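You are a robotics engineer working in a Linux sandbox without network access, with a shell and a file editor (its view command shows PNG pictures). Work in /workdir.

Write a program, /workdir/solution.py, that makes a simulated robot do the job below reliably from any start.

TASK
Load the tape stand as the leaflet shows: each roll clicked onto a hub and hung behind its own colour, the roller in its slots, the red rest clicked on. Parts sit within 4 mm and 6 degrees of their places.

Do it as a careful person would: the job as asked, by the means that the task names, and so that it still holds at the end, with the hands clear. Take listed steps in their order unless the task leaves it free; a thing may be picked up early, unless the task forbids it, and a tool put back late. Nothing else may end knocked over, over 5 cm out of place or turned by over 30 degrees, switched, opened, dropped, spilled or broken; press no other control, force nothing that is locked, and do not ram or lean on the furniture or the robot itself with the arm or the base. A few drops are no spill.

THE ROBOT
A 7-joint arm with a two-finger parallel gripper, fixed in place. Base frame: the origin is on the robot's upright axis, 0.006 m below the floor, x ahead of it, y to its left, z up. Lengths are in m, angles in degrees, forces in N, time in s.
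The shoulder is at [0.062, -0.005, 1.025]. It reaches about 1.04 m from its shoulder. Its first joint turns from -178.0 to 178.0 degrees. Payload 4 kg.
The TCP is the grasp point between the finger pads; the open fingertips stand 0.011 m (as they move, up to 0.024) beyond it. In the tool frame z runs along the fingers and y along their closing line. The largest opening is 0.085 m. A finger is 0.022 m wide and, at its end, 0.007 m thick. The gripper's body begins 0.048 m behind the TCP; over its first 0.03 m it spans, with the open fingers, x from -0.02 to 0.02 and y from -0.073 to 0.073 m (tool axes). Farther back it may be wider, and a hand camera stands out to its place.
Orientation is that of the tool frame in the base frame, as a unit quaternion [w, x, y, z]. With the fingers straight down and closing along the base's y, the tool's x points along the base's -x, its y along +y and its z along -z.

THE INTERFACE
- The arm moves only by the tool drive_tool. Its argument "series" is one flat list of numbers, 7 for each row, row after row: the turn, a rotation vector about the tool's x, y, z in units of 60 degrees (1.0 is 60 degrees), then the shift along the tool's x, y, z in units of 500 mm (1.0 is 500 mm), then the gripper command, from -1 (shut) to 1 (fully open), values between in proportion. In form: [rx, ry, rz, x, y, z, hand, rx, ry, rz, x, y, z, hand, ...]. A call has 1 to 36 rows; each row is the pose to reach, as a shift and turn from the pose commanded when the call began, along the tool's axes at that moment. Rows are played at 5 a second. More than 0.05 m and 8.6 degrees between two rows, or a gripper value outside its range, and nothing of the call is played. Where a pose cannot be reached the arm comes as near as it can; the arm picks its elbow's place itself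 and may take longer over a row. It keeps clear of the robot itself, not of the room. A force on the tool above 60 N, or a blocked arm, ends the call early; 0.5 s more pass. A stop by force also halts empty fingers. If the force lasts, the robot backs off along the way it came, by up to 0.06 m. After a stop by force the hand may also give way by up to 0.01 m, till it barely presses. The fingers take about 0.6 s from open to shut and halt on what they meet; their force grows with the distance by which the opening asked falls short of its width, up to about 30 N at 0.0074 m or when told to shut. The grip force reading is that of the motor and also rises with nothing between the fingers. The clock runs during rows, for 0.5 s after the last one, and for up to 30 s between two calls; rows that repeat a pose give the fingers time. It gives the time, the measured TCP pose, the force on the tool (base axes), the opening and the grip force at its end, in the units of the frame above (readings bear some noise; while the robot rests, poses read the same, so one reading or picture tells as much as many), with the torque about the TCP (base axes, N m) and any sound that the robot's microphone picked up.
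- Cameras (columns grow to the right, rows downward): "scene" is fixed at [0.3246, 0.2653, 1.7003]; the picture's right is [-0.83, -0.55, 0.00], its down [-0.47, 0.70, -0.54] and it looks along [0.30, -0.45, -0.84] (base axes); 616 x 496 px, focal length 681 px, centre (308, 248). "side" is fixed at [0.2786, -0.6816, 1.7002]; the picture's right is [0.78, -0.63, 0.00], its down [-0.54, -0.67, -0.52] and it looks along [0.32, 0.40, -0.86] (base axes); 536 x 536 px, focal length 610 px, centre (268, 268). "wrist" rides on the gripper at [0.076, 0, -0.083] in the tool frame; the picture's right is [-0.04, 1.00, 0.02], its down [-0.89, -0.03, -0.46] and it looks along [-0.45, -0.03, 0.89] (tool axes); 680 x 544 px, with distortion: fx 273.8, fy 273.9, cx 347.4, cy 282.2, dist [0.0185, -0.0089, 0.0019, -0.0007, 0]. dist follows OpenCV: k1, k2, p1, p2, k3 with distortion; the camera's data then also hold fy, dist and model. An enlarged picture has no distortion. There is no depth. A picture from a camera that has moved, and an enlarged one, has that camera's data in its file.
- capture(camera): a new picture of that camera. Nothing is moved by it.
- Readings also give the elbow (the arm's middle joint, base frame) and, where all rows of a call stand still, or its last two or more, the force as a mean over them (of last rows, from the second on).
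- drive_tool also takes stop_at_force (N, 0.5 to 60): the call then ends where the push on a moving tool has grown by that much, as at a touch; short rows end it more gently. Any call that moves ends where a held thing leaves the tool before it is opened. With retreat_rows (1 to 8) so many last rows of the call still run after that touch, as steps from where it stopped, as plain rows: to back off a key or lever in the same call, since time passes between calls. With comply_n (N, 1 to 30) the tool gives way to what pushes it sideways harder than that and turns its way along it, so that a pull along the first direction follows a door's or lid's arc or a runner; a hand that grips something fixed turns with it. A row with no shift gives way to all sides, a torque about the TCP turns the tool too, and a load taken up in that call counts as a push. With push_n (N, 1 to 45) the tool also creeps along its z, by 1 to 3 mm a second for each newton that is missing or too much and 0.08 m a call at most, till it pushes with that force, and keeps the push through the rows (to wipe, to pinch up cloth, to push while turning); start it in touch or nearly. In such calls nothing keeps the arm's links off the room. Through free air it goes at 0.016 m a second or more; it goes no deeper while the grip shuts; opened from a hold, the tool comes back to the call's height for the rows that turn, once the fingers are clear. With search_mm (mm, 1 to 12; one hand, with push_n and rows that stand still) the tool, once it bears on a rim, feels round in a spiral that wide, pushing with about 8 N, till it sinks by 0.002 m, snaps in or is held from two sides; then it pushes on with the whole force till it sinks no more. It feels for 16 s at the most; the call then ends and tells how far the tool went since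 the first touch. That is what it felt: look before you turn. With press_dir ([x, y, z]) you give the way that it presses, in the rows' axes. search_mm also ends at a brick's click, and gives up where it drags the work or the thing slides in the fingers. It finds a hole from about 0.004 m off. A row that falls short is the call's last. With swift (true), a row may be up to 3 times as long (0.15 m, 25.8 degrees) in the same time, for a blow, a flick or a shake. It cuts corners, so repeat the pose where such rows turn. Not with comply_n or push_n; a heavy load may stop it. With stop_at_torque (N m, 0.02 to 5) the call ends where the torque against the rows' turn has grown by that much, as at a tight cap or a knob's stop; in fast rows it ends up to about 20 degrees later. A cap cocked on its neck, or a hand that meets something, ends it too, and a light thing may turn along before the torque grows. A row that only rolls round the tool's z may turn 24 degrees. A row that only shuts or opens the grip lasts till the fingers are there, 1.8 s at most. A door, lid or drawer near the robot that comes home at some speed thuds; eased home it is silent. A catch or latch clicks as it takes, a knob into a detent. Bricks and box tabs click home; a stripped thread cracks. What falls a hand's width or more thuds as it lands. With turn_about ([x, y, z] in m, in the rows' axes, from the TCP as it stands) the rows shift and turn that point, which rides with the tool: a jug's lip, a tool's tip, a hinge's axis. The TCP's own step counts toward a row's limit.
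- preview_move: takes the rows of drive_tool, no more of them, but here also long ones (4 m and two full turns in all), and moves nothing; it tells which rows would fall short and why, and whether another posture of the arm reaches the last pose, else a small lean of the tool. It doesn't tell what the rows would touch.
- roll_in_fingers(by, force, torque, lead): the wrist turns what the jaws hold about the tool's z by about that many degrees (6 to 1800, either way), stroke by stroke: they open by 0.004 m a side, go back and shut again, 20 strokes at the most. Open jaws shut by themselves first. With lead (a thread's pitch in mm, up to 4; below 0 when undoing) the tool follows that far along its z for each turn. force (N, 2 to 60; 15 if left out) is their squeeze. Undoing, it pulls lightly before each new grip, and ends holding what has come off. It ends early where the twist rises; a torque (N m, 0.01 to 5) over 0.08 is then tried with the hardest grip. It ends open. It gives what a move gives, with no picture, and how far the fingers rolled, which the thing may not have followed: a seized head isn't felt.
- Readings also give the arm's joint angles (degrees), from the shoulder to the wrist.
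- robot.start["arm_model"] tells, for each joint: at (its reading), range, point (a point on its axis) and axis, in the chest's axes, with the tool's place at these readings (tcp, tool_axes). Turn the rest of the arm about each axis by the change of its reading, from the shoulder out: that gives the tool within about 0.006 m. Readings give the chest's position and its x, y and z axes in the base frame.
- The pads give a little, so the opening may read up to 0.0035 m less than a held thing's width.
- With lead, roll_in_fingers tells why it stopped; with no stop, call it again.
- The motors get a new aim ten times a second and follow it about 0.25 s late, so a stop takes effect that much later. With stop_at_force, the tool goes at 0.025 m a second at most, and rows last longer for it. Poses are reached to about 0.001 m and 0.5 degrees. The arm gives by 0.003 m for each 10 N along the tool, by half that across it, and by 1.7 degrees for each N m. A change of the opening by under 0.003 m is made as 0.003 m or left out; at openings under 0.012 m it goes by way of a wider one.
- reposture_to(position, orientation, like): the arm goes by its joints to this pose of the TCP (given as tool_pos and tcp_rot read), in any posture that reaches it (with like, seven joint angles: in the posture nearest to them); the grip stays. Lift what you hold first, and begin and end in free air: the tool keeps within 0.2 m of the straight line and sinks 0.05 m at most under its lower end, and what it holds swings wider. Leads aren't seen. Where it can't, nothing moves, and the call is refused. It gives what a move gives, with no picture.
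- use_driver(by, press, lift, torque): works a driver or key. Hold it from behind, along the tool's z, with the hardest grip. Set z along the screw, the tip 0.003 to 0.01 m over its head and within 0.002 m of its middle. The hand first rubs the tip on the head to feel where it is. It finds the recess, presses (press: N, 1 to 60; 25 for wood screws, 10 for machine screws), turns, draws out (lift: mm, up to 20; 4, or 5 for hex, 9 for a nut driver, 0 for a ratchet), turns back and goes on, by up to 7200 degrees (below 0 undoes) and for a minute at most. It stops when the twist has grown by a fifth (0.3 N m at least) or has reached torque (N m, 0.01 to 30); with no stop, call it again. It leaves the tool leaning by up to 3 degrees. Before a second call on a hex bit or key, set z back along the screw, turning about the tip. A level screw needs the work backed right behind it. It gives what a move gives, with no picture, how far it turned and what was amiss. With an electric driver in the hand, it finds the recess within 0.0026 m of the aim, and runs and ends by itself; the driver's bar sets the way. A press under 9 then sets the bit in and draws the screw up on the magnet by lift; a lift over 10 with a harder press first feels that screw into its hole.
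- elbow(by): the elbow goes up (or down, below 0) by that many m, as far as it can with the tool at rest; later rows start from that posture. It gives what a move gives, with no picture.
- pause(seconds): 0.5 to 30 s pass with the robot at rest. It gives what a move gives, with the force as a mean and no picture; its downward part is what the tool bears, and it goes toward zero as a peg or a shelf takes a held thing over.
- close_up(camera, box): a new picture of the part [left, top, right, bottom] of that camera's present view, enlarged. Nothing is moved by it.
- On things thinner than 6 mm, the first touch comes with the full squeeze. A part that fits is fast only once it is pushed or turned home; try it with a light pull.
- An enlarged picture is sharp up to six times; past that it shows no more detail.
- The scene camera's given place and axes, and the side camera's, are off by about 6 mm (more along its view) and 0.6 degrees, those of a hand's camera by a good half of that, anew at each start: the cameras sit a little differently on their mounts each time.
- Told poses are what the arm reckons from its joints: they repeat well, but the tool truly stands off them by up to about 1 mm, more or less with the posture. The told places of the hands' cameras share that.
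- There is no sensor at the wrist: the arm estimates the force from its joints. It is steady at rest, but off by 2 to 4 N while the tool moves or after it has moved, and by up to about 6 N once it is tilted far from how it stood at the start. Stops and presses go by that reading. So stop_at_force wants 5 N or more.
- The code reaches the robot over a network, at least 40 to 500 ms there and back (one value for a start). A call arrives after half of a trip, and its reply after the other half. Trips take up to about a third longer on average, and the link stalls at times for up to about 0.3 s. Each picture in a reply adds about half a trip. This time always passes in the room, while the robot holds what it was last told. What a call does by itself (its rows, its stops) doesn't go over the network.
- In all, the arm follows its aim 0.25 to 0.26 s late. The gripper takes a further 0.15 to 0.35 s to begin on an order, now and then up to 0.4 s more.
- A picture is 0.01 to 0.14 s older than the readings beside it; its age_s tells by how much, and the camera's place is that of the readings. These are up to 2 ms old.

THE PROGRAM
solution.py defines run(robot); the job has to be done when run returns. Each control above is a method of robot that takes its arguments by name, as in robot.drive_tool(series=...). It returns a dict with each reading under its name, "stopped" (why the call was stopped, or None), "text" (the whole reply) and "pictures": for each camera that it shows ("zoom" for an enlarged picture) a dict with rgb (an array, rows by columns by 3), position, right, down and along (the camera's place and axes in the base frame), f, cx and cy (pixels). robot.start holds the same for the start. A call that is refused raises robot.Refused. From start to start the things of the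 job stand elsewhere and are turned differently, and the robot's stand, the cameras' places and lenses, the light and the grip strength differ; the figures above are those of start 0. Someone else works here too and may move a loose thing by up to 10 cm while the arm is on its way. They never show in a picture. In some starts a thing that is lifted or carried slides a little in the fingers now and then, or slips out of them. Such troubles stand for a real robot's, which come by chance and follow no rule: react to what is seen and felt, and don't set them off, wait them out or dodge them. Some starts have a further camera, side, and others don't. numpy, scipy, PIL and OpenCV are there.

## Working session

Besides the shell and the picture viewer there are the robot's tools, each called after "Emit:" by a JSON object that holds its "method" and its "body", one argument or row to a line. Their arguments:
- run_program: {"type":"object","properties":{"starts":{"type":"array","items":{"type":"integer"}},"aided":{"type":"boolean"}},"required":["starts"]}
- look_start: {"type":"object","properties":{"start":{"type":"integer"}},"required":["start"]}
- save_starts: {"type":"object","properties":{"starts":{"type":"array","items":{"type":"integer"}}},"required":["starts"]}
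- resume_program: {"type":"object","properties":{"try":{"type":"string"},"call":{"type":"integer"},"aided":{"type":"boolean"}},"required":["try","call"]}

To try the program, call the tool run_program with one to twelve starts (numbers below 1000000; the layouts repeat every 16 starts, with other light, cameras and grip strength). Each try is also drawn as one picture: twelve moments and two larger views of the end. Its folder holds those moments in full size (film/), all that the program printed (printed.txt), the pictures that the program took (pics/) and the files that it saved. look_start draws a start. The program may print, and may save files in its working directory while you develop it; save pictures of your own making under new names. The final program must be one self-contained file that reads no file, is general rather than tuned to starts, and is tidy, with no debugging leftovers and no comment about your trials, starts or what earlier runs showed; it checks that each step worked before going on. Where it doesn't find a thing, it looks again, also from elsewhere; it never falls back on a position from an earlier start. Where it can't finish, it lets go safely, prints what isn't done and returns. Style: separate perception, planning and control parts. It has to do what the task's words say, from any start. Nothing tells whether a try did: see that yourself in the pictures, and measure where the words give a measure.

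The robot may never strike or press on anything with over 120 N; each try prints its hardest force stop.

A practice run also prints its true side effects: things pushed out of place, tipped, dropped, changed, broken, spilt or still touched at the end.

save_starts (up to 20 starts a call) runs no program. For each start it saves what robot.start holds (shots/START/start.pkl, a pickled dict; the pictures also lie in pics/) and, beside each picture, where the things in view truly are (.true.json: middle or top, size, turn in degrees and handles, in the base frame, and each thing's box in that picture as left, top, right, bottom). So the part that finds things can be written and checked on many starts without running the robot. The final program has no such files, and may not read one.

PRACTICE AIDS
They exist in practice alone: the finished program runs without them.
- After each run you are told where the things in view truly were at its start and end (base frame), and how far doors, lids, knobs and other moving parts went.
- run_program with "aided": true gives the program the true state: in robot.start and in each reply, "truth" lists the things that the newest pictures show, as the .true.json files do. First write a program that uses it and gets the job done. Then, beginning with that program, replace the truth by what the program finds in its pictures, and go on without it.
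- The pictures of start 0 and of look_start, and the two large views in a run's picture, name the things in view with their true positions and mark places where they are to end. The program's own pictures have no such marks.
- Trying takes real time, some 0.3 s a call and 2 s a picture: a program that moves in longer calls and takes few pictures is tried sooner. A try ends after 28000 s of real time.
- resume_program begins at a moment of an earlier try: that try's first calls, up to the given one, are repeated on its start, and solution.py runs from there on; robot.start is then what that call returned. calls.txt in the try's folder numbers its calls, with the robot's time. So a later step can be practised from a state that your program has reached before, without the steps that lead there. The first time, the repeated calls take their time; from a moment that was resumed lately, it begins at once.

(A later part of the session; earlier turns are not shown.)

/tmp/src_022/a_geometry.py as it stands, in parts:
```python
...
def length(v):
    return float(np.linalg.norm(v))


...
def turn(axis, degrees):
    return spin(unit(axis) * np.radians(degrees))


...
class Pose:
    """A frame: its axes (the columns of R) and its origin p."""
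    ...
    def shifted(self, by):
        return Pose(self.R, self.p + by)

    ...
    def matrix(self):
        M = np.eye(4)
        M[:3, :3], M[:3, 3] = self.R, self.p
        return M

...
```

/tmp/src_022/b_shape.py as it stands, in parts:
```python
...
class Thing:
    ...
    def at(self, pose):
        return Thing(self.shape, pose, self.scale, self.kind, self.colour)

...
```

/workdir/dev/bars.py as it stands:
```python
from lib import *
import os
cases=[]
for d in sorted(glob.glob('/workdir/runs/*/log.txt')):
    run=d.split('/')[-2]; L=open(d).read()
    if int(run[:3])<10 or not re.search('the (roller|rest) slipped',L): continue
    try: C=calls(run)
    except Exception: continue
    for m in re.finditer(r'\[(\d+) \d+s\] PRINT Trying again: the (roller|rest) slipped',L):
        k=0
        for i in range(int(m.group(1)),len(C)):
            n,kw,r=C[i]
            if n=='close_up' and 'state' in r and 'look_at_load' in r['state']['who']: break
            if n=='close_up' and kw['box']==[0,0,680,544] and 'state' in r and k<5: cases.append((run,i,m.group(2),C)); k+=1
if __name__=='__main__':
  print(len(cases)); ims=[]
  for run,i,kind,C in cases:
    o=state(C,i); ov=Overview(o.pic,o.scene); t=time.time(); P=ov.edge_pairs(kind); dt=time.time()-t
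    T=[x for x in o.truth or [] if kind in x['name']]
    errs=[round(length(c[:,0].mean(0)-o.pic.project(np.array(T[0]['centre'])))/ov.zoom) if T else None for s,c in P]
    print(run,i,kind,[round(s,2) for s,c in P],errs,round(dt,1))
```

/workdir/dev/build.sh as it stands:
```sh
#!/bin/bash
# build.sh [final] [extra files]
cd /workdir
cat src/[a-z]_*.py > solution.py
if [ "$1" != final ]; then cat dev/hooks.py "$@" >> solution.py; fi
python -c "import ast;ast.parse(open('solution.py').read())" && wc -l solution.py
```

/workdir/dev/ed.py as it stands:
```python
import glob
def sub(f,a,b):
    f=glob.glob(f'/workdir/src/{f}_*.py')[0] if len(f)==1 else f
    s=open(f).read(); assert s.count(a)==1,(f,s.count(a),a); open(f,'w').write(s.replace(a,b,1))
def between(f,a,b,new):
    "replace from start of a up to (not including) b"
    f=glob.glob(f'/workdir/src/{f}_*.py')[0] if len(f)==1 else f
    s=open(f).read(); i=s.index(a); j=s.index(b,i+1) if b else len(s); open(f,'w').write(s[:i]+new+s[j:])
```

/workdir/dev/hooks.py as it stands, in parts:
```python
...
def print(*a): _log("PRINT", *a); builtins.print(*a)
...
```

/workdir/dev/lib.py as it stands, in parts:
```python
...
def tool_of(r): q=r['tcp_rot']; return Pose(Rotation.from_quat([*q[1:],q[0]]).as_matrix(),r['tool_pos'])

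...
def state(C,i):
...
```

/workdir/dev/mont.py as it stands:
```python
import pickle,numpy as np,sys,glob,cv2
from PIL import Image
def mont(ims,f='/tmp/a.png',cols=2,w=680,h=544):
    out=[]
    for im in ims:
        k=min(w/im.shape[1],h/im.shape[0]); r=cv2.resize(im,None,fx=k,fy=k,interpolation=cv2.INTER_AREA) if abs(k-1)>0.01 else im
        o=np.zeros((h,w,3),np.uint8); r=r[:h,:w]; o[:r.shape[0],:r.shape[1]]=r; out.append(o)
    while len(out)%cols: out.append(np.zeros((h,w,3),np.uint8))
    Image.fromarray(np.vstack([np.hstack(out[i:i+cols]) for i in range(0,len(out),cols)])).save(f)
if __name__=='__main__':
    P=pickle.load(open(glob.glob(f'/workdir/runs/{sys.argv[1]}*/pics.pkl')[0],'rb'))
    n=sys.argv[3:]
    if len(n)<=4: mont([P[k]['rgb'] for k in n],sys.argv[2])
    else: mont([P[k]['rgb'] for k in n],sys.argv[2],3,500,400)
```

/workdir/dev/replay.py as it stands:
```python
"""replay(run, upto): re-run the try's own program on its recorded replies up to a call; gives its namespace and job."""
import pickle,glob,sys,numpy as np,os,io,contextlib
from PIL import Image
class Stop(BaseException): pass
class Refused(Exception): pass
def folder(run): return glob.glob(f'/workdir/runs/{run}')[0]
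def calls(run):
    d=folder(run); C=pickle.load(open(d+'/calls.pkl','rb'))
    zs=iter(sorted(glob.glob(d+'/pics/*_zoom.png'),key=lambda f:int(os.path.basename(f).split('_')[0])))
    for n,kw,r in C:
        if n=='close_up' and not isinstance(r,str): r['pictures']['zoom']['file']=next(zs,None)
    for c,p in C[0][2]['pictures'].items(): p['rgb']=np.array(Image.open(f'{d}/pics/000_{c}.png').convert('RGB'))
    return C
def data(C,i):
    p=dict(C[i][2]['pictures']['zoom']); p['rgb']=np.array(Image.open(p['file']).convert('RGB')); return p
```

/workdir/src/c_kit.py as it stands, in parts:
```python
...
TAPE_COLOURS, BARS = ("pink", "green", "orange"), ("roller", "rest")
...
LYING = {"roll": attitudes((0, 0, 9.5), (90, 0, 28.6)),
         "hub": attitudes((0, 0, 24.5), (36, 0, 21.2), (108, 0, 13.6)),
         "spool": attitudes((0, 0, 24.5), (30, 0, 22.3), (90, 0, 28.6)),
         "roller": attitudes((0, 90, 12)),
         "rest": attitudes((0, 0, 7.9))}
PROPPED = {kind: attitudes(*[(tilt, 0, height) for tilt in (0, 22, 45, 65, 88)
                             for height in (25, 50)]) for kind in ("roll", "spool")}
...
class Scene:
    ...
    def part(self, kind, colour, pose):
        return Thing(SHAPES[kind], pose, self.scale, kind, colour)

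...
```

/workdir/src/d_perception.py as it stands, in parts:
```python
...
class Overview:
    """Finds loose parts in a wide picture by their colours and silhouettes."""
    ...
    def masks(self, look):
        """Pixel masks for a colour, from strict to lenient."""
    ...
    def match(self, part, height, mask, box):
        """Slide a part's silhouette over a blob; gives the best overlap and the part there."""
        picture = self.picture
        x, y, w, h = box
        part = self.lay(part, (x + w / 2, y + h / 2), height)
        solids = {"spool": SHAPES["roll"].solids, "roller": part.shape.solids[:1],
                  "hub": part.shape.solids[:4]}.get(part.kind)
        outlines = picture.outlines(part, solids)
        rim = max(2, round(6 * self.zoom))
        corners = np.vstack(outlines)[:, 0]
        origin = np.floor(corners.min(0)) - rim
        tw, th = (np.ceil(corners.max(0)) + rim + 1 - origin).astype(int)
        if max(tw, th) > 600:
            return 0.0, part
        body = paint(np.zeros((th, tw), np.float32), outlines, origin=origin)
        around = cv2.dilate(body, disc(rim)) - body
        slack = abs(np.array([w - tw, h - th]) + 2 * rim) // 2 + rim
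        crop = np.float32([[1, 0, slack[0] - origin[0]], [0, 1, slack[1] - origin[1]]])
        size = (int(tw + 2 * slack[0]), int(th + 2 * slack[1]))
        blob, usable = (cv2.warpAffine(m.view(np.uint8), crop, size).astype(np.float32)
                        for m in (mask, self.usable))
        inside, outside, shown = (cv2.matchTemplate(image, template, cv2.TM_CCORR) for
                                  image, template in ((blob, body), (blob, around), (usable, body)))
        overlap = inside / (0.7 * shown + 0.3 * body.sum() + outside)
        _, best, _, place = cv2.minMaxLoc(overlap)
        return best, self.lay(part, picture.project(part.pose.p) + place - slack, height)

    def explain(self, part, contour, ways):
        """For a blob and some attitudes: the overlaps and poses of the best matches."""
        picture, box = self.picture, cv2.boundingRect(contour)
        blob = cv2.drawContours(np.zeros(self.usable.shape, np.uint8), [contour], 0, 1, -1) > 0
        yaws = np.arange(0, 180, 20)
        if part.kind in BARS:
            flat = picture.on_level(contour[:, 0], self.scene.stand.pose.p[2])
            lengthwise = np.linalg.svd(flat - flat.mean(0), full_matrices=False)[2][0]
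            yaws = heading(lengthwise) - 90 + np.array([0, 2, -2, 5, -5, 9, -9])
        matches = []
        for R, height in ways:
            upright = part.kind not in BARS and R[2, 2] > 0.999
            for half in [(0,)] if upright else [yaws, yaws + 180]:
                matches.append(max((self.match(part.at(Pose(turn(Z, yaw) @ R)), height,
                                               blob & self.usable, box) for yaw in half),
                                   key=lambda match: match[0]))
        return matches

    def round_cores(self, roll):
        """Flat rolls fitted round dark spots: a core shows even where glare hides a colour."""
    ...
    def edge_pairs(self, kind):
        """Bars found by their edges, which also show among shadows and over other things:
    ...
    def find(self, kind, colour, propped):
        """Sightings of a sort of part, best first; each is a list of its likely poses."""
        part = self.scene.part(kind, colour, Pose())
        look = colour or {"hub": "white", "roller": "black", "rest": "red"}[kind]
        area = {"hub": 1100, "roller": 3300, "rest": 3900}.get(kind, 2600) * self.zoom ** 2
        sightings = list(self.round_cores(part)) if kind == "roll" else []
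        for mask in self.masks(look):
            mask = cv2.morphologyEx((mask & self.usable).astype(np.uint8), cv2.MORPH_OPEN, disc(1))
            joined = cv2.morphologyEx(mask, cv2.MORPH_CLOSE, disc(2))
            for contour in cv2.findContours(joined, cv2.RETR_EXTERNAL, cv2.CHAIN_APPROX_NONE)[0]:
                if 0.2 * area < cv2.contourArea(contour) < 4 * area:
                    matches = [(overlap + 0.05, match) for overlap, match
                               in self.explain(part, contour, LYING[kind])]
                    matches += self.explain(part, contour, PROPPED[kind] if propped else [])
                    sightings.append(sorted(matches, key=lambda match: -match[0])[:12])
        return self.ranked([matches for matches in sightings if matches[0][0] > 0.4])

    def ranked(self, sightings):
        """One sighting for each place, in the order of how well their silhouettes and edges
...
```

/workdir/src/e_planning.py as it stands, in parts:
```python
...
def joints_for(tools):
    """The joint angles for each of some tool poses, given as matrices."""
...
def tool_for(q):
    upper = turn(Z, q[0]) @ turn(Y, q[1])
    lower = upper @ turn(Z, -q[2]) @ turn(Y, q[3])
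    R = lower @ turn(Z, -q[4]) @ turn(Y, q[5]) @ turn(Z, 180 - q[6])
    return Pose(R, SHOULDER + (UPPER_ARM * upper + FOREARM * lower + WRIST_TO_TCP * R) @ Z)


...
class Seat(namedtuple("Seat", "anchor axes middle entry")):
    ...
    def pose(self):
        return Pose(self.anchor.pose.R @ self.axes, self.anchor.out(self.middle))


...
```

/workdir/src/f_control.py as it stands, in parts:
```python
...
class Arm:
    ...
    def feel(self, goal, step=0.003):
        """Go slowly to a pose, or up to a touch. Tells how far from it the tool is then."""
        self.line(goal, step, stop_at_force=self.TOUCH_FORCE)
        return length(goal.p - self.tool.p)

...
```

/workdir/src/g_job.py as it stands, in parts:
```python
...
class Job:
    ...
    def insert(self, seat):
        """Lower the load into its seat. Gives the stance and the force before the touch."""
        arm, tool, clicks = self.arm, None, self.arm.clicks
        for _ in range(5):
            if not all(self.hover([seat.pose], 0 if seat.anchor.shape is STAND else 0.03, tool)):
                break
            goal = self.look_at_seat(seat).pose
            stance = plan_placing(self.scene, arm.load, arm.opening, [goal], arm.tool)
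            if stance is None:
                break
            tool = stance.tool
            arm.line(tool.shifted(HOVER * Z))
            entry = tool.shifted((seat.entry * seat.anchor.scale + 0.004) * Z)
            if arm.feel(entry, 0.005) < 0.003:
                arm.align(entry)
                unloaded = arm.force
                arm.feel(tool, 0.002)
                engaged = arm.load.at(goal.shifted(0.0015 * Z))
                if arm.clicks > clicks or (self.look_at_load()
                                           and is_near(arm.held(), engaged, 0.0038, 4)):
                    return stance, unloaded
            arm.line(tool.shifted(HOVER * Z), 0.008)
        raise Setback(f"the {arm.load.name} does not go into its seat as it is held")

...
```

```bash
cd /workdir/dev && export OMP_NUM_THREADS=1; python - <<'E'
from ed import *
sub('d','''        sightings = list(self.round_cores(part)) if kind == "roll" else []
        for mask in self.masks(look):''','''        blobs = self.edge_pairs(kind) if kind in BARS and propped else []
        for mask in self.masks(look):''')
between('d','''                    matches = [(overlap + 0.05, match) for overlap, match''','''        return self.ranked(''','''                    blobs.append((1, contour))
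        sightings = list(self.round_cores(part)) if kind == "roll" else []
        for share, contour in blobs:
            matches = [(share * overlap + bonus, match)
                       for ways, bonus in ((LYING[kind], 0.05), (PROPPED[kind] * propped, 0))
                       for overlap, match in self.explain(part, contour, ways)]
            sightings.append(sorted(matches, key=lambda match: -match[0])[:12])
''')
E
cat > bars2.py <<'E'
from bars import *
seen=set()
for run,i,kind,C in cases:
    if (run,i) in seen or run[:3] in('010',) or run=='012_start3': continue
    seen.add((run,i))
    o=state(C,i); T=[x for x in o.truth or [] if kind in x['name']]
    if not T: continue
    t=time.time(); S=Overview(o.pic,o.scene).find(kind,None,True)
    e=[round(1e3*min(length(p.pose.p-T[0]['centre']) for p in s)) for s in S[:4]]
    print(run,i,kind,e,round(time.time()-t,1),end=' | ' if e and e[0]<12 else ' <<<<\n')
E
python bars2.py; cd ..; echo; for s in 7 11; do awk '/STAGED RELEASE.*rest/{f=1} f' runs/027_start$s/log.txt | grep -E "identify OK|Trying|plan_grip|feel|closed" | cut -c1-140 | head -26; echo; done
```

```text
011_start18 230 roller [4, 92, 145, 212] 10.1 | 011_start7 256 roller [4, 3, 146] 6.1 | 012_start1 299 roller [86, 5] 9.0 <<<<
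012_start1 305 roller [6, 51, 11, 269] 5.9 | 012_start1 357 rest [3] 3.8 | 012_start1 369 rest [2, 3] 3.8 | 012_start5 344 roller [5, 146, 141, 204] 12.0 | 012_start5 395 rest [2] 5.7 | 012_start6 326 roller [326, 227, 11] 7.2 <<<<
012_start6 376 rest [2, 258, 292] 4.9 | 023_start10 294 roller [58, 9, 228] 10.6 <<<<
023_start10 369 rest [4] 4.0 | 023_start16 303 roller [4, 46, 236] 8.8 | 023_start16 371 rest [3] 3.8 | 023_start2 313 roller [10, 10, 120] 7.4 | 023_start2 367 rest [9, 441] 4.8 | 023_start5 283 roller [1, 161, 177, 145] 10.2 | 023_start5 333 rest [0] 6.4 | 023_start5 354 rest [2, 362] 4.8 | 023_start7 288 roller [3, 3, 103, 147] 6.1 | 023_start7 305 roller [3, 3, 151] 6.0 | 023_start7 360 rest [] 1.8 <<<<
023_start7 365 rest [] 2.2 <<<<
023_start7 376 rest [] 2.0 <<<<
023_start7 381 rest [] 2.3 <<<<
023_start7 389 rest [] 2.0 <<<<
023_start7 506 rest [3, 5] 4.6 | 023_start7 609 rest [6] 4.1 | 025_start7 97 rest [4] 3.7 | 027_start1 307 roller [5, 127] 10.5 | 027_start1 359 rest [4] 4.2 | 027_start11 317 roller [4, 123] 9.2 | 027_start11 389 rest [1] 4.9 | 027_start11 408 rest [2] 4.9 | 027_start11 428 rest [1] 4.8 | 027_start11 448 rest [2] 4.5 | 027_start14 310 roller [5, 95, 195, 47] 10.4 | 027_start14 322 roller [6, 141, 187, 233] 8.0 | 027_start14 384 rest [1] 5.3 | 027_start3 325 roller [4, 125] 7.4 | 027_start3 388 rest [6] 4.9 | 027_start7 293 roller [56, 8] 10.7 <<<<
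027_start7 352 rest [1] 3.4 | 027_start7 374 rest [1, 7] 3.9 | 027_start7 396 rest [1, 1] 4.0 | 027_start7 422 rest [1, 8] 4.0 | 027_start7 444 rest [1, 8] 4.1 | 027_start8 304 roller [7, 51, 52, 100] 11.0 | 027_start8 313 roller [59, 58, 252, 147] 10.5 <<<<
027_start8 325 roller [6, 59, 172, 175] 8.4 | 027_start8 333 roller [4, 58, 224] 9.6 | 027_start8 340 roller [64, 182, 12, 39] 11.4 <<<<

[347 649s] PRINT Trying again: the rest slipped out of the fingers.
[353 659s] identify OK 24 sup 0.91 rest/ [-140.1    1.5   -3. ] tilt 90.0 hd -91.9 up 90.0 ERR [1.  0.7 1.2] Ttilt 90 cpu 0.5
[353 659s] plan_grip None
[357 672s] closed 0.0 F [ 1.1  0.4 -0.3]
[361 678s] feel [-0.7  0.2  0. ] 0.35deg F [ 0.5  0.3 -0.2]
[369 687s] PRINT Trying again: the rest could not go to its seat as it lay.
[375 697s] identify OK 24 sup 0.92 rest/ [-136.7    3.7   -1.4] tilt 90.0 hd -91.9 up 90.0 ERR [0.5 3.7 2.8] Ttilt 90 cpu 0.6
[375 697s] plan_grip None
[379 711s] closed 0.0 F [ 0.8 -1.   0. ]
[383 717s] feel [ 0.4  0.5 -0.8] 0.42deg F [0.2 0.3 0.4]
[391 725s] PRINT Trying again: the rest could not go to its seat as it lay.
[397 735s] identify OK 24 sup 0.72 rest/ [-135.8   -3.     1.5] tilt 90.0 hd 88.1 up 90.0 ERR [-0.  -4.1  5.7] Ttilt 90 cpu 10.9
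[397 735s] plan_grip None
[397 735s] plan_grip cost 4.7 tilt 20 camhd 39 hold [19.5 14.3  0. ] open 68 skew -45 q [-28.  38.  -0. 114. -44.  27. 107.] cpu 1.6
[402 760s] identify OK 7 sup 0.95 rest/ [-136.    -2.9   -1.2] tilt 90.0 hd 88.1 up 90.0 ERR [-0.2 -4.   3. ] Ttilt 90 cpu 0.3
[406 767s] feel [-0.1  0.3  0.4] 0.49deg F [0.7 1.1 1.5]
[407 770s] closed 0.0 F [-0.6  0.6  7. ]
[409 773s] plan_grip cost 0.2 tilt 0 camhd -141 hold [17.2 19.9 -0. ] open 30 skew 0 q [ -20.   39.   -0.  108.    0.   34. -121.] cpu 0.6
[416 791s] PRINT Trying again: the rest is not where it was.
[423 805s] identify OK 24 sup 0.61 rest/ [-156.4    8.4   -3. ] tilt 90.0 hd -95.7 up 90.0 ERR [ 0.2 -0.4  1.2] Ttilt 90 cpu 14.1
[423 805s] plan_grip None
[427 832s] closed 0.0 F [1.3 0.5 0. ]
[431 838s] feel [-0.5  0.5  0.5] 0.59deg F [ 0.8 -0.1  0.5]
[439 846s] PRINT Trying again: the rest could not go to its seat as it lay.
[445 856s] identify OK 24 sup 0.93 rest/ [-150.5    9.7   -3. ] tilt 90.0 hd -95.8 up 90.0 ERR [1.2 2.6 1.2] Ttilt 90 cpu 0.5
[445 856s] plan_grip None

[384 622s] PRINT Trying again: the rest slipped out of the fingers.
[390 631s] identify OK 24 sup 0.96 rest/ [ -22.  -325.1    9. ] tilt 90.0 hd -93.5 up 90.0 ERR [0.4 0.5 0.1] Ttilt 90 cpu 0.9
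[390 631s] plan_grip None
[390 631s] plan_grip cost 0.8 tilt 40 camhd -103 hold [18.7 -9.8  0. ] open 30 skew 0 q [-42.  70.  -0.  34.  40.  61. -76.] cpu 0.6
[395 643s] identify OK 7 sup 0.97 rest/ [ -22.6 -323.8    9. ] tilt 90.0 hd -93.4 up 90.0 ERR [0.  1.9 0.1] Ttilt 90 cpu 0.2
[400 650s] feel [-0.1  0.  -0.3] 0.30deg F [-2.4  3.3  0.2]
[401 651s] closed 16.1 F [-2.3  3.2  0.6]
[404 655s] PRINT Trying again: the rest slipped out of the fingers.
[409 662s] identify OK 24 sup 0.82 rest/ [ -21.8 -324.6    9. ] tilt 90.0 hd 86.9 up 90.0 ERR [ 0.6 -0.   0.1] Ttilt 90 cpu 1.0
[409 662s] plan_grip None
[409 662s] plan_grip cost 0.8 tilt 40 camhd -102 hold [18.7 -9.8  0. ] open 30 skew 0 q [-42.  70.  -0.  34.  40.  61. -76.] cpu 0.6
[414 675s] identify OK 7 sup 0.97 rest/ [ -21.7 -323.     9. ] tilt 90.0 hd 86.9 up 90.0 ERR [1.1 1.5 0.1] Ttilt 90 cpu 0.2
[419 682s] feel [ 0.4 -1.   0.2] 0.33deg F [-1.   4.6 -1.1]
[420 684s] closed 16.1 F [-0.9  4.2 -1.2]
[424 694s] PRINT Trying again: the rest slipped out of the fingers.
[429 699s] identify OK 24 sup 0.96 rest/ [  37.1 -138.7    9. ] tilt 90.0 hd 176.2 up 90.0 ERR [0.3 0.1 0.1] Ttilt 90 cpu 0.7
[429 699s] plan_grip None
[432 708s] closed 0.0 F [0.9 0.1 0.3]
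[436 713s] feel [ 0.1  0.  -0.7] 0.09deg F [-0.7  0.8  1.2]
[444 720s] PRINT Trying again: the rest could not go to its seat as it lay.
[449 726s] identify OK 24 sup 0.95 rest/ [  36.4 -143.4    7.9] tilt 90.0 hd 172.6 up 0.0 ERR [0.9 0.7 0. ] Ttilt 0 cpu 0.2
[449 726s] plan_grip cost 0.4 tilt 20 camhd -17 hold [ 0.  14.3 20.6] open 32 skew 0 q [-45.  61.  -0.  44. -11.  58.  33.] cpu 0.9
[453 734s] identify OK 7 sup 0.95 rest/ [  35.9 -143.5    7.9] tilt 90.0 hd 172.5 up 0.0 ERR [0.4 0.6 0. ] Ttilt 0 cpu 0.2
[458 742s] feel [-0.6  0.2 -0.1] 0.37deg F [-1.9 -1.8 -3.1]
[459 743s] closed 18.0 F [-1.6  0.7 -2. ]
[468 758s] feel [-0.7  0.2 -0.9] 0.44deg F [-2.6  1.7 -1.7]
```

```bash
cd /workdir/dev && export OMP_NUM_THREADS=1; python - <<'E'
from ed import *
sub('d','for m in (mask, self.usable))','for m in (mask, mask | self.usable))')
sub('d','''                matches.append(max((self.match(part.at(Pose(turn(Z, yaw) @ R)), height,
                                               blob & self.usable, box) for yaw in half),
                                   key=lambda match: match[0]))''','''                matches.append(max((self.match(part.at(Pose(turn(Z, yaw) @ R)), height, blob, box)
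                                    for yaw in half), key=lambda match: match[0]))''')
sub('g','''            arm.feel(tool, 0.002)
            for shift in''','''            arm.feel(tool.shifted(-0.008 * Z), 0.001)
            for shift in''')
E
sed -i "s/    if (run,i) in seen or run\[:3\] in('010',) or run=='012_start3': continue/    if (run,i) in seen or run not in sys.argv[1:]: continue/" bars2.py; python bars2.py 023_start7 027_start8; echo; timeout 400 python wide.py 020 | tail -8; cd ..; dev/build.sh dev/chaos.py
```

```text
023_start7 288 roller [3, 146, 3, 103] 5.9 | 023_start7 305 roller [3, 149, 3] 5.8 | 023_start7 360 rest [4] 1.9 | 023_start7 365 rest [4] 2.3 | 023_start7 376 rest [1] 1.9 | 023_start7 381 rest [5] 2.4 | 023_start7 389 rest [1] 2.0 | 023_start7 506 rest [3, 5] 4.4 | 023_start7 609 rest [6] 3.9 | 027_start8 304 roller [7, 51, 52, 100] 9.9 | 027_start8 313 roller [59, 58, 252, 7] 9.8 <<<<
027_start8 325 roller [6, 110, 59, 172] 8.1 | 027_start8 333 roller [5, 58, 224] 9.2 | 027_start8 340 roller [64, 12, 182, 39] 10.8 <<<<

3022 pgohhh | pgohhh | pgohhh | +1+2rt | +1rt 39s
      hub:0.83/2 hub:0.83/2 hub:0.85/3 pin:0.95/1 gre:0.94/1 ora:0.94/1 rol:0.90/1 res:0.95/0
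3032 pgohhh | pgohhh | pgohhh | +1rt | rt 43s
      hub:0.67/4 hub:0.66/3 hub:0.73/4 pin:0.93/2 gre:0.92/2 ora:0.93/2 rol:0.87/2 res:0.97/2
3044 pgohhh | pgohhh | pgohhh | +1+2rt | rt 41s
      hub:0.82/2 hub:0.74/2 hub:0.78/2 pin:0.93/1 gre:0.90/1 ora:0.93/1 rol:0.89/1 res:0.97/1
3046 pgohhh | pgohhh | pgohhh | +1+1rt | rt 40s
      hub:0.77/4 hub:0.74/4 hub:0.78/4 pin:0.94/2 gre:0.92/2 ora:0.93/2 rol:0.91/1 res:0.63/2
2194 solution.py
```

Emit:
{"method": "run_program", "body": {
  "starts": [8,7,4,9,12,13],
  "aided": true
}}

```text
start 8: the program ran to its end; ended at 833 s after 417 calls; force stops 0; side effects: none; picture: runs/028_start8/film.png
truly, at the start (base frame, m): tape hub middle [0.61, -0.077, 0.876], turned -88.0 degrees; tape hub middle [0.608, 0.012, 0.876], turned -88.0 degrees; tape hub middle [0.605, 0.101, 0.876], turned -175.0 degrees; guide roller middle [0.613, -0.569, 0.865], turned 2.0 degrees; pink marking tape roll middle [0.718, 0.022, 0.86], turned -125.0 degrees; green marking tape roll middle [0.72, 0.098, 0.86], turned -116.0 degrees; orange marking tape roll middle [0.723, -0.08, 0.86], turned -74.0 degrees; red tape rest middle [0.733, -0.629, 0.858], turned 99.0 degrees
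truly, at the end (base frame, m): tape hub middle [0.709, -0.34, 0.908], turned 2.0 degrees; tape hub middle [0.708, -0.273, 0.908], turned 1.0 degrees; tape hub middle [0.705, -0.207, 0.908], turned 1.0 degrees; guide roller middle [0.649, -0.274, 0.894], turned -178.0 degrees; pink marking tape roll middle [0.705, -0.207, 0.908], turned 1.0 degrees; green marking tape roll middle [0.708, -0.273, 0.908], turned 1.0 degrees; orange marking tape roll middle [0.709, -0.34, 0.908], turned 2.0 degrees; red tape rest middle [0.615, -0.276, 0.898], turned -88.0 degrees; tape stand base middle [0.662, -0.274, 0.884], turned -88.0 degrees; tape stand parts board middle [0.678, -0.274, 0.85], turned -88.0 degrees; tape stand leaflet middle [0.948, -0.258, 0.981], turned -88.0 degrees
The tape stand is loaded.

start 7: the program ran to its end; ended at 805 s after 436 calls; force stops 0; side effects: none; picture: runs/028_start7/film.png
truly, at the start (base frame, m): tape hub middle [0.602, 0.046, 0.791], turned -94.0 degrees; tape hub middle [0.607, 0.131, 0.791], turned -94.0 degrees; tape hub middle [0.613, 0.216, 0.791], turned -94.0 degrees; guide roller middle [0.562, -0.424, 0.781], turned -4.0 degrees; pink marking tape roll middle [0.724, 0.114, 0.776], turned 177.0 degrees; green marking tape roll middle [0.743, 0.224, 0.776], turned 86.0 degrees; orange marking tape roll middle [0.712, 0.031, 0.776], turned 83.0 degrees; red tape rest middle [0.692, -0.431, 0.774], turned 103.0 degrees; tape stand base middle [0.635, -0.147, 0.799], turned -94.0 degrees; tape stand parts board middle [0.65, -0.148, 0.767], turned -94.0 degrees
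truly, at the end (base frame, m): tape hub middle [0.673, -0.214, 0.822], turned -4.0 degrees; tape hub middle [0.678, -0.15, 0.822], turned 176.0 degrees; tape hub middle [0.681, -0.086, 0.822], turned -4.0 degrees; guide roller middle [0.622, -0.147, 0.808], turned -3.0 degrees; pink marking tape roll middle [0.681, -0.086, 0.822], turned 176.0 degrees; green marking tape roll middle [0.678, -0.15, 0.822], turned -4.0 degrees; orange marking tape roll middle [0.673, -0.214, 0.822], turned -4.0 degrees; red tape rest middle [0.59, -0.144, 0.812], turned 86.0 degrees; tape stand base middle [0.635, -0.147, 0.799], turned -94.0 degrees; tape stand parts board middle [0.65, -0.148, 0.767], turned -94.0 degrees; tape stand leaflet middle [0.928, -0.204, 0.879], turned -88.0 degrees
The tape stand is loaded.

start 4: the program ran to its end; ended at 840 s after 493 calls; force stops 0; side effects: none; picture: runs/028_start4/film.png
truly, at the start (base frame, m): tape hub middle [0.644, -0.114, 0.772], turned -92.0 degrees; tape hub middle [0.646, -0.027, 0.772], turned -92.0 degrees; tape hub middle [0.648, 0.061, 0.772], turned -91.0 degrees; guide roller middle [0.621, -0.597, 0.762], turned -2.0 degrees; pink marking tape roll middle [0.763, 0.046, 0.756], turned 119.0 degrees; green marking tape roll middle [0.749, -0.038, 0.756], turned -7.0 degrees; orange marking tape roll middle [0.76, -0.11, 0.756], turned 128.0 degrees; red tape rest middle [0.742, -0.668, 0.754], turned -103.0 degrees
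truly, at the end (base frame, m): tape hub middle [0.727, -0.377, 0.804], turned 178.0 degrees; tape hub middle [0.73, -0.311, 0.804], turned -1.0 degrees; tape hub middle [0.732, -0.245, 0.804], turned 179.0 degrees; guide roller middle [0.671, -0.309, 0.789], turned -2.0 degrees; pink marking tape roll middle [0.732, -0.245, 0.804], turned -1.0 degrees; green marking tape roll middle [0.73, -0.311, 0.804], turned 179.0 degrees; orange marking tape roll middle [0.727, -0.377, 0.804], turned 178.0 degrees; red tape rest middle [0.639, -0.309, 0.794], turned 88.0 degrees; tape stand base middle [0.685, -0.311, 0.78], turned -91.0 degrees; tape stand parts board middle [0.7, -0.311, 0.747], turned -91.0 degrees; tape stand leaflet middle [0.975, -0.231, 0.863], turned -90.0 degrees
The tape stand is loaded.

start 9: the program ran to its end; ended at 707 s after 427 calls; force stops 0; side effects: none; picture: runs/028_start9/film.png
truly, at the start (base frame, m): tape hub middle [0.65, -0.084, 0.759], turned -97.0 degrees; tape hub middle [0.66, -0.007, 0.759], turned -97.0 degrees; tape hub middle [0.669, 0.069, 0.759], turned -97.0 degrees; guide roller middle [0.59, -0.503, 0.75], turned -7.0 degrees; pink marking tape roll middle [0.754, 0.068, 0.745], turned 100.0 degrees; green marking tape roll middle [0.756, -0.109, 0.745], turned -32.0 degrees; orange marking tape roll middle [0.765, -0.009, 0.745], turned 172.0 degrees; red tape rest middle [0.685, -0.509, 0.744], turned 46.0 degrees; tape stand base middle [0.67, -0.259, 0.766], turned -97.0 degrees; tape stand parts board middle [0.683, -0.26, 0.737], turned -97.0 degrees
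truly, at the end (base frame, m): tape hub middle [0.702, -0.321, 0.787], turned -7.0 degrees; tape hub middle [0.709, -0.263, 0.787], turned 173.0 degrees; tape hub middle [0.715, -0.207, 0.787], turned 173.0 degrees; guide roller middle [0.659, -0.257, 0.774], turned 173.0 degrees; pink marking tape roll middle [0.715, -0.207, 0.787], turned -7.0 degrees; green marking tape roll middle [0.709, -0.263, 0.787], turned -7.0 degrees; orange marking tape roll middle [0.702, -0.321, 0.787], turned 173.0 degrees; red tape rest middle [0.63, -0.254, 0.778], turned -97.0 degrees; tape stand base middle [0.67, -0.259, 0.766], turned -97.0 degrees; tape stand parts board middle [0.683, -0.26, 0.737], turned -97.0 degrees; tape stand leaflet middle [0.939, -0.289, 0.852], turned -98.0 degrees
The tape stand is loaded.

start 12: the program ran to its end; ended at 678 s after 308 calls; force stops 0; side effects: none; picture: runs/028_start12/film.png
truly, at the start (base frame, m): tape hub middle [0.653, 0.067, 0.844], turned 18.0 degrees; tape hub middle [0.614, 0.17, 0.847], turned -85.0 degrees; tape hub middle [0.607, 0.251, 0.847], turned -85.0 degrees; guide roller middle [0.652, -0.362, 0.838], turned 5.0 degrees; pink marking tape roll middle [0.733, 0.269, 0.833], turned -19.0 degrees; green marking tape roll middle [0.746, 0.115, 0.833], turned -160.0 degrees; orange marking tape roll middle [0.716, 0.202, 0.833], turned -172.0 degrees; red tape rest middle [0.773, -0.408, 0.831], turned 44.0 degrees
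truly, at the end (base frame, m): tape hub middle [0.648, 0.032, 0.837], turned 59.0 degrees; tape hub middle [0.722, -0.086, 0.877], turned 5.0 degrees; tape hub middle [0.717, -0.025, 0.877], turned -175.0 degrees; guide roller middle [0.652, -0.362, 0.838], turned 5.0 degrees; pink marking tape roll middle [0.717, -0.025, 0.877], turned 5.0 degrees; green marking tape roll middle [0.722, -0.086, 0.877], turned 5.0 degrees; orange marking tape roll middle [0.716, 0.202, 0.833], turned -172.0 degrees; red tape rest middle [0.773, -0.408, 0.831], turned 44.0 degrees; tape stand base middle [0.681, -0.09, 0.855], turned -85.0 degrees; tape stand parts board middle [0.695, -0.088, 0.824], turned -85.0 degrees; tape stand leaflet middle [0.96, -0.149, 0.955], turned -86.0 degrees
Not done: orange, roller, rest.

start 13: the program ran to its end; ended at 615 s after 283 calls; force stops 0; side effects: tp board was pushed out of place; picture: runs/028_start13/film.png
truly, at the start (base frame, m): tape hub middle [0.57, -0.183, 0.691], turned -102.0 degrees; tape hub middle [0.586, -0.11, 0.691], turned -102.0 degrees; tape hub middle [0.601, -0.036, 0.691], turned -102.0 degrees; guide roller middle [0.478, -0.589, 0.682], turned -12.0 degrees; pink marking tape roll middle [0.663, -0.19, 0.678], turned 124.0 degrees; green marking tape roll middle [0.691, -0.036, 0.678], turned -178.0 degrees; orange marking tape roll middle [0.683, -0.116, 0.678], turned 17.0 degrees; red tape rest middle [0.571, -0.596, 0.676], turned -98.0 degrees; tape stand base middle [0.576, -0.356, 0.698], turned -102.0 degrees; tape stand parts board middle [0.589, -0.359, 0.67], turned -102.0 degrees
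truly, at the end (base frame, m): tape hub middle [0.615, -0.058, 0.691], turned -103.0 degrees; tape hub middle [0.61, -0.188, 0.711], turned -114.0 degrees; tape hub middle [0.649, 0.089, 0.691], turned -103.0 degrees; guide roller middle [0.516, -0.421, 0.681], turned 157.0 degrees; pink marking tape roll middle [0.61, -0.188, 0.711], turned 66.0 degrees; green marking tape roll middle [0.739, 0.086, 0.678], turned -179.0 degrees; orange marking tape roll middle [0.729, 0.006, 0.678], turned 16.0 degrees; red tape rest middle [0.604, -0.471, 0.676], turned -100.0 degrees; tape stand base middle [0.615, -0.232, 0.698], turned -103.0 degrees; tape stand parts board middle [0.628, -0.233, 0.67], turned -103.0 degrees; tape stand leaflet middle [0.843, -0.395, 0.775], turned -103.0 degrees
Not done: pink, green, orange, roller, rest.
```

```bash
cd /workdir && awk '/STAGED RELEASE.*spool/{f=1} f' runs/028_start13/log.txt | head -32 | cut -c1-175; echo; grep -E "hub|Trying" runs/028_start12/log.txt | cut -c1-150 | sed -n '5,22p'
```

```text
[115 210s] STAGED RELEASE 0.34 spool/pink [-69.  186.8  93.6] tilt 37.0 hd -69.2 ERR [-39.6 -49.3  72.2] Ttilt 0
[117 213s] PRINT Trying again: the pink slipped out of the fingers.
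[117 213s] === STEP pink
[123 222s] identify OK 24 sup 0.94 spool/pink [-61.7 211.7  19.6] tilt 29.5 hd 14.3 ERR [ 0.7 -0.3  0.3] Ttilt 30 cpu 0.9
[124 222s] identify OK 5 sup 0.86 hub/ [-40.4 168.   23.8] tilt 0.0 hd 39.0 ERR [ 0.7 -0.5  2.5] Ttilt 0 cpu 0.2
[125 222s] identify no 2 sup -0.67 roller/ [-68.2  22.5  10.5] tilt 90.0 hd 90.0 ERR [ 35.9 268.7  -1.8] Ttilt 90 cpu 0.4
[125 222s] surveyed ['green', 'orange', 'pink', 'hub'] cpu 9.6
[125 222s] plan_grip cost 3.1 tilt 29 camhd -10 hold [-12.3   0.    8.6] open 64 skew 0 q [  -8.   52.   -0.  121.  147.   22. -151.] cpu 0.4
[131 245s] identify OK 1 sup 0.92 spool/pink [-61.8 211.9  19.6] tilt 29.4 hd 14.6 ERR [ 0.6 -0.1  0.3] Ttilt 30 cpu 0.9
[135 252s] feel [ 0.5  0.3 -1. ] 0.28deg F [-0.1  0.1  2.1]
[136 254s] closed 50.1 F [-0.2  0.1  2.2]
[137 256s] plan_placing cost 0.8 tilt 36 camhd -95 hold [-12.3   0.    8.6] open 64 skew 0 q [-45.  75.  -0.  44. -35.  77. -41.] cpu 0.0
[139 258s] REFUSED reposture_to it found no way there; nothing moved
[141 260s] REFUSED reposture_to it found no way there; nothing moved
[142 262s] NOTE drive_tool ['out of reach, approached as far as the arm can: row 6 (row 6: joint 7 '] F [1.8, 1.7, -0.1] w 0.0501
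[147 279s] load sup 0.91 slid [ 0.6 -0.2 -3.9] 28.3deg spool/pink [36.8 54.4 97.1] tilt 62.2 hd -94.1 ERR [ 0.1 -0.4  0.8] Ttilt 62 w 49.1 cpu 4.2
[147 279s] plan_placing None
[147 279s] PRINT Trying again: the pink does not go into its seat as it is held.
[147 279s] plan_placing cost 0.0 tilt 3 camhd -12 hold [-5.5 -0.3  9.6] open 63 skew 0 q [-18.  68.  -0.  55.  -0.  60.   6.] cpu 0.1
[147 279s] plan_placing cost 0.0 tilt 3 camhd -12 hold [-5.5 -0.3  9.6] open 63 skew 0 q [-18.  68.  -0.  55.  -0.  60.   6.] cpu 0.1
[152 290s] load sup 0.93 slid [-0.3  0.1 -0.3] 0.1deg spool/pink [ 53.7 176.2  73.5] tilt 29.7 hd 0.1 ERR [0.5 0.5 1.2] Ttilt 30 w 49.1 cpu 0.5
[154 293s] NOTE drive_tool ['stopped in row 3: the force on the tool changed by as much as was aske'] F [1.4, 1.7, 1.7] w 0.0491
[154 293s] feel [ 0.8  0.5 55. ] 0.29deg F [1.4 1.7 1.7]
[156 296s] === STEP pink
[161 301s] identify OK 24 sup 0.92 spool/pink [  1.9 171.2  43.8] tilt 90.4 hd 167.2 ERR [0.7 0.1 2.4] Ttilt 90 cpu 11.8
[162 301s] identify OK 3 sup 0.75 roll/green [ 70.6 464.7   9.3] tilt 0.0 hd -148.7 ERR [ 0.6 -1.5  1. ] Ttilt 0 cpu 1.0
[163 301s] identify OK 3 sup 0.75 roll/orange [ 76.4 385.6   8.3] tilt 0.0 hd 44.6 ERR [ 0.2 -0.1  0. ] Ttilt 0 cpu 0.8
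[164 301s] identify OK 5 sup 0.81 hub/ [-22.4 300.3  21.4] tilt 0.0 hd -145.8 ERR [0.1 0.4 0. ] Ttilt 0 cpu 0.2
[165 301s] identify OK 5 sup 0.64 hub/ [-17.2 448.   24. ] tilt 0.0 hd 100.7 ERR [ 1.2 -3.   2.6] Ttilt 0 cpu 1.9
[166 301s] identify no 2 sup 0.42 roller/ [-41.  -71.1  28.7] tilt 86.5 hd -98.8 ERR [ 5.5  3.5 17.3] Ttilt 87 cpu 0.6
[166 301s] surveyed ['pink', 'green', 'orange', 'hub', 'hub'] cpu 27.8
[166 301s] plan_grip cost 0.0 tilt 0 camhd -24 hold [9.7 0.  0. ] open 64 skew 0 q [-19.  58.  -0.  76.   0.  46.  -6.] cpu 0.1

[35 68s] identify OK 1 sup 0.89 hub/ [-13.7 157.2  19.7] tilt 35.9 hd -38.1 ERR [-0.2 -0.5  0.2] Ttilt 36 cpu 0.2
[44 83s] STAGED RELEASE 0.7 hub/ [-42.9 167.7  73.5] tilt 10.0 hd -20.2 ERR [-30.2   7.3  54. ] Ttilt 36
[46 86s] PRINT Trying again: the hub slipped out of the fingers.
[60 108s] PRINT Trying again: the pink slipped out of the fingers.
[66 112s] identify OK 5 sup 0.84 hub/ [-43.1 264.2  24.2] tilt 0.0 hd 99.8 ERR [-0.4  0.4  1.6] Ttilt 0 cpu 0.2
[67 112s] surveyed ['green', 'orange', 'hub', 'pink', 'hub'] cpu 8.7
[111 186s] PRINT Trying again: the pink slipped out of the fingers.
[118 195s] identify OK 5 sup 0.88 hub/ [-43.2 264.3  24.5] tilt 0.0 hd 175.8 ERR [-0.5  0.5  2. ] Ttilt 0 cpu 0.4
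[119 195s] surveyed ['green', 'orange', 'pink', 'hub'] cpu 8.1
[192 319s] PRINT Trying again: the green slipped out of the fingers.
[199 328s] identify OK 5 sup 0.88 hub/ [-22.2 124.3  13.9] tilt 107.8 hd -28.2 ERR [-0.7  0.9  1.3] Ttilt 108 cpu 0.1
[200 328s] surveyed ['orange', 'green', 'hub'] cpu 7.5
[227 382s] PRINT Trying again: the hub could not go to its seat as it lay.
[234 392s] identify OK 12 sup 0.85 hub/ [-21.6 124.3  13.8] tilt 107.4 hd -28.2 ERR [-0.1  1.   1.3] Ttilt 108 cpu 0.2
[235 392s] surveyed ['orange', 'hub'] cpu 9.8
[235 392s] PRINT Trying again: the hub could not go to its seat as it lay.
[242 420s] identify OK 12 sup 0.80 hub/ [-22.  122.9  16.3] tilt 107.8 hd -28.2 ERR [-0.3 -0.4  3.8] Ttilt 108 cpu 4.0
[243 420s] surveyed ['orange', 'hub'] cpu 16.9
```

View /workdir/runs/028_start13/film.png

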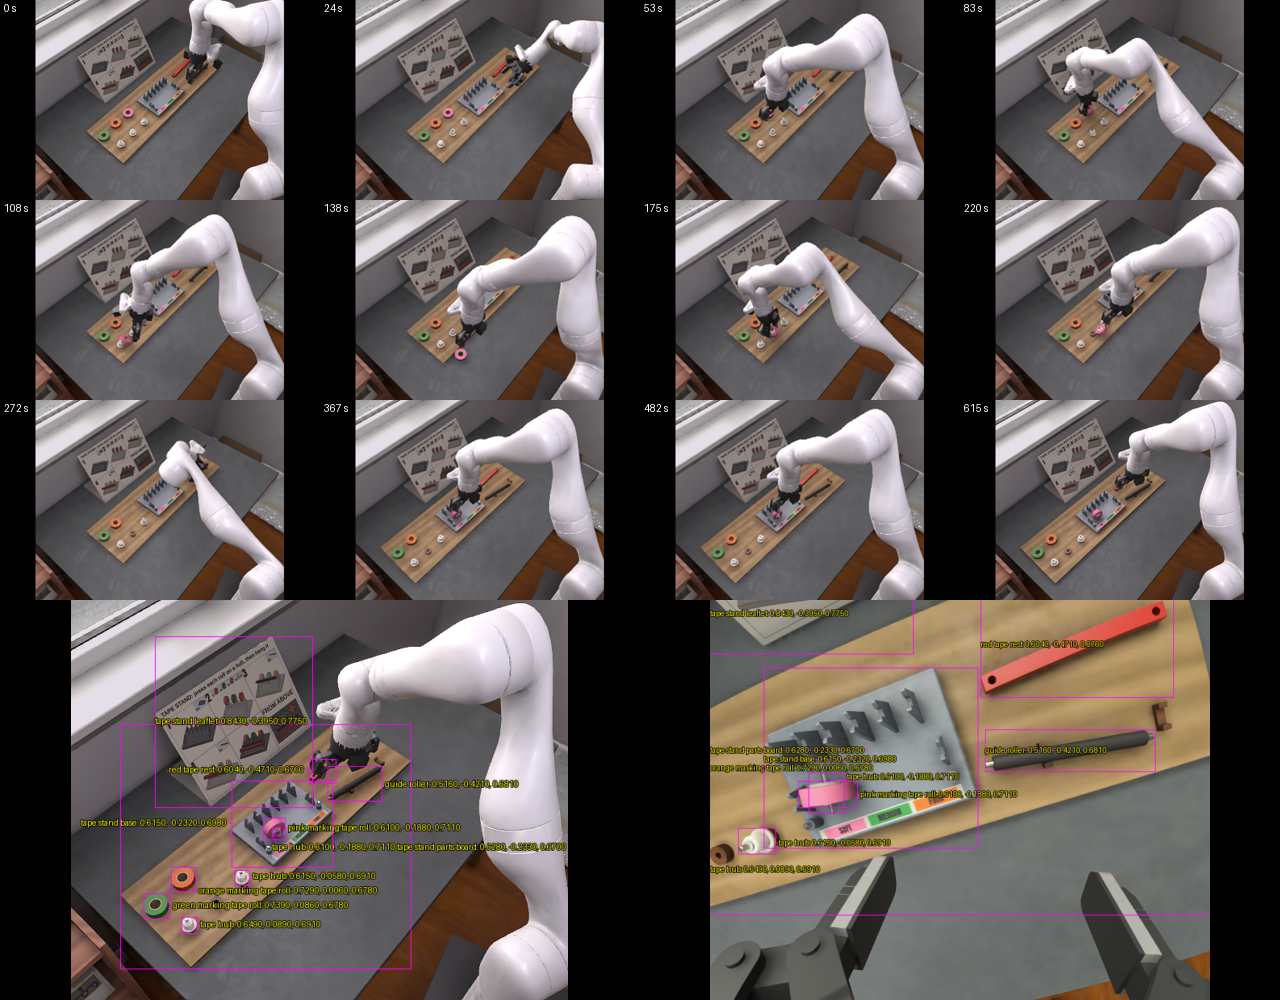

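```bash
cd /workdir/dev && export OMP_NUM_THREADS=1; python - <<'E'
from lib import *
C=calls('028_start13')
for i in [*range(125,131),*range(136,147)]:
    n,kw,r=C[i]
    if n=='close_up': continue
    print(i,n,np.round(kw.get('like',0)), r if isinstance(r,str) else (r['t'],r['tool_pos'],np.round(r['joint angles']).tolist(),r['contact_force']))
E
cd ..; grep -c REFUSED runs/*/log.txt | grep -v ':0'; grep -h REFUSED runs/*/log.txt | cut -d']' -f2 | sort | uniq -c;  grep -l "out of reach" runs/*/log.txt
```

```text
126 reposture_to [-15.  32.  -1. 117.  47.  27. -48.] (235.8, [0.4679, -0.2063, 0.8246], [-14.0, 32.0, 0.0, 117.0, 45.0, 26.0, -46.0], [2.0, 1.5, 1.4])
127 reposture_to [-11.  37.  -0. 121.  92.  23. -95.] (239.0, [0.5094, -0.2015, 0.802], [-11.0, 37.0, -0.0, 121.0, 90.0, 23.0, -94.0], [-0.9, -0.4, 1.4])
128 reposture_to [  -6.   42.   -0.  126.  137.   19. -142.] (242.2, [0.5307, -0.1178, 0.7562], [-5.0, 42.0, 1.0, 126.0, 137.0, 18.0, -142.0], [1.1, -0.6, 0.4])
129 drive_tool 0 (243.4, [0.5309, -0.1177, 0.7508], [-8.0, 43.0, -1.0, 126.0, 139.0, 20.0, -143.0], [-1.2, 0.1, 0.3])
130 drive_tool 0 (244.7, [0.5308, -0.1176, 0.7506], [-8.0, 43.0, -1.0, 126.0, 139.0, 20.0, -143.0], [-1.2, 0.0, 0.3])
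136 drive_tool 0 (253.5, [0.5531, -0.1317, 0.7016], [-10.0, 52.0, -3.0, 121.0, 144.0, 24.0, -146.0], [-0.2, 0.1, 2.2])
137 drive_tool 0 (255.5, [0.552, -0.1319, 0.7323], [-9.0, 47.0, -1.0, 122.0, 140.0, 19.0, -143.0], [-0.8, -0.7, 1.2])
138 drive_tool 0 (257.9, [0.5523, -0.133, 0.8017], [2.0, 37.0, 15.0, 121.0, 129.0, 4.0, -134.0], [0.6, 0.6, 0.6])
139 reposture_to [ -12.   44.    7.  102.   83.   27. -105.] it found no way there; nothing moved
140 drive_tool 0 (260.1, [0.5993, -0.33, 0.8506], [18.0, 58.0, 60.0, 103.0, 115.0, -14.0, -155.0], [1.1, 2.2, 1.7])
141 reposture_to [-26.  50.  -0.  82.  36.  49. -76.] it found no way there; nothing moved
142 drive_tool 0 (262.4, [0.5288, -0.3695, 0.8131], [10.0, 98.0, 115.0, 88.0, 92.0, -87.0, -175.0], [1.8, 1.7, -0.1])
143 reposture_to [  -8.   88.   77.   74.   50.  -31. -132.] (266.2, [0.6718, -0.58, 0.8052], [-8.0, 83.0, 70.0, 75.0, 50.0, -27.0, -125.0], [1.6, 1.5, 0.3])
144 reposture_to [-27.  78.  38.  59.   8.  26. -88.] (272.1, [0.5072, -0.6403, 0.7136], [-26.0, 78.0, 39.0, 60.0, 6.0, 26.0, -87.0], [3.1, 2.9, 0.7])
145 reposture_to [-45.  68.  -0.  45. -34.  82. -44.] (277.8, [0.6206, -0.3169, 0.8068], [-45.0, 68.0, -0.0, 45.0, -34.0, 82.0, -44.0], [-2.4, -0.6, 1.2])
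146 drive_tool 0 (279.2, [0.6202, -0.3158, 0.776], [-45.0, 71.0, -1.0, 45.0, -34.0, 80.0, -43.0], [-2.4, -0.5, 1.8])
runs/020_start3032/log.txt:1
runs/021_start3032/log.txt:1
runs/022_start3032/log.txt:1
runs/023_start2/log.txt:2
runs/028_start13/log.txt:2
      7  REFUSED reposture_to it found no way there; nothing moved
runs/028_start13/log.txt
```

```bash
cd /workdir/dev && export OMP_NUM_THREADS=1; python - <<'E'
from lib import *
for run in ('022_start3032','023_start2','028_start13'):
    C=calls(run)
    for i,(n,kw,r) in enumerate(C):
        if isinstance(r,str):
            a=next(C[j][2] for j in range(i-1,0,-1) if 'joint angles' in C[j][2]); b=C[i+1][2]
            print(run,i,a['tool_pos'],np.round(a['joint angles']).astype(int),'->',np.round(kw['position'],3),np.round(kw['like']).astype(int),'then',np.round(b['joint angles']).astype(int))
# how far the real joints are from the ideal ones when a swing starts, and how far the tool strays from the planned way
D=[]
for d in sorted(glob.glob('/workdir/runs/02[2378]*/calls.pkl')):
    C=pickle.load(open(d,'rb'))
    for i,(n,kw,r) in enumerate(C):
        if n=='reposture_to' and C[i-1][0]=='drive_tool':
            a=C[i-1][2]; q=np.array(a['joint angles']); q0=joints_for(tool_of(a).matrix())[0]; g=np.array(kw['like']); g0=joints_for(tool_for(g).matrix())[0]
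            dev=tool_for((q+g)/2).p-tool_for((q0+g0)/2).p
            D.append((abs(q-q0).max().round(),round(length(dev)*1e3),d.split('/')[-2],i,q.round().astype(int).tolist()))
D.sort(reverse=True); print(len(D),np.percentile([d[0] for d in D],[50,90,99]))
for d in D[:14]: print(d)
E
```

```text
Traceback (most recent call last):
  File "<stdin>", line 6, in <module>
StopIteration
```

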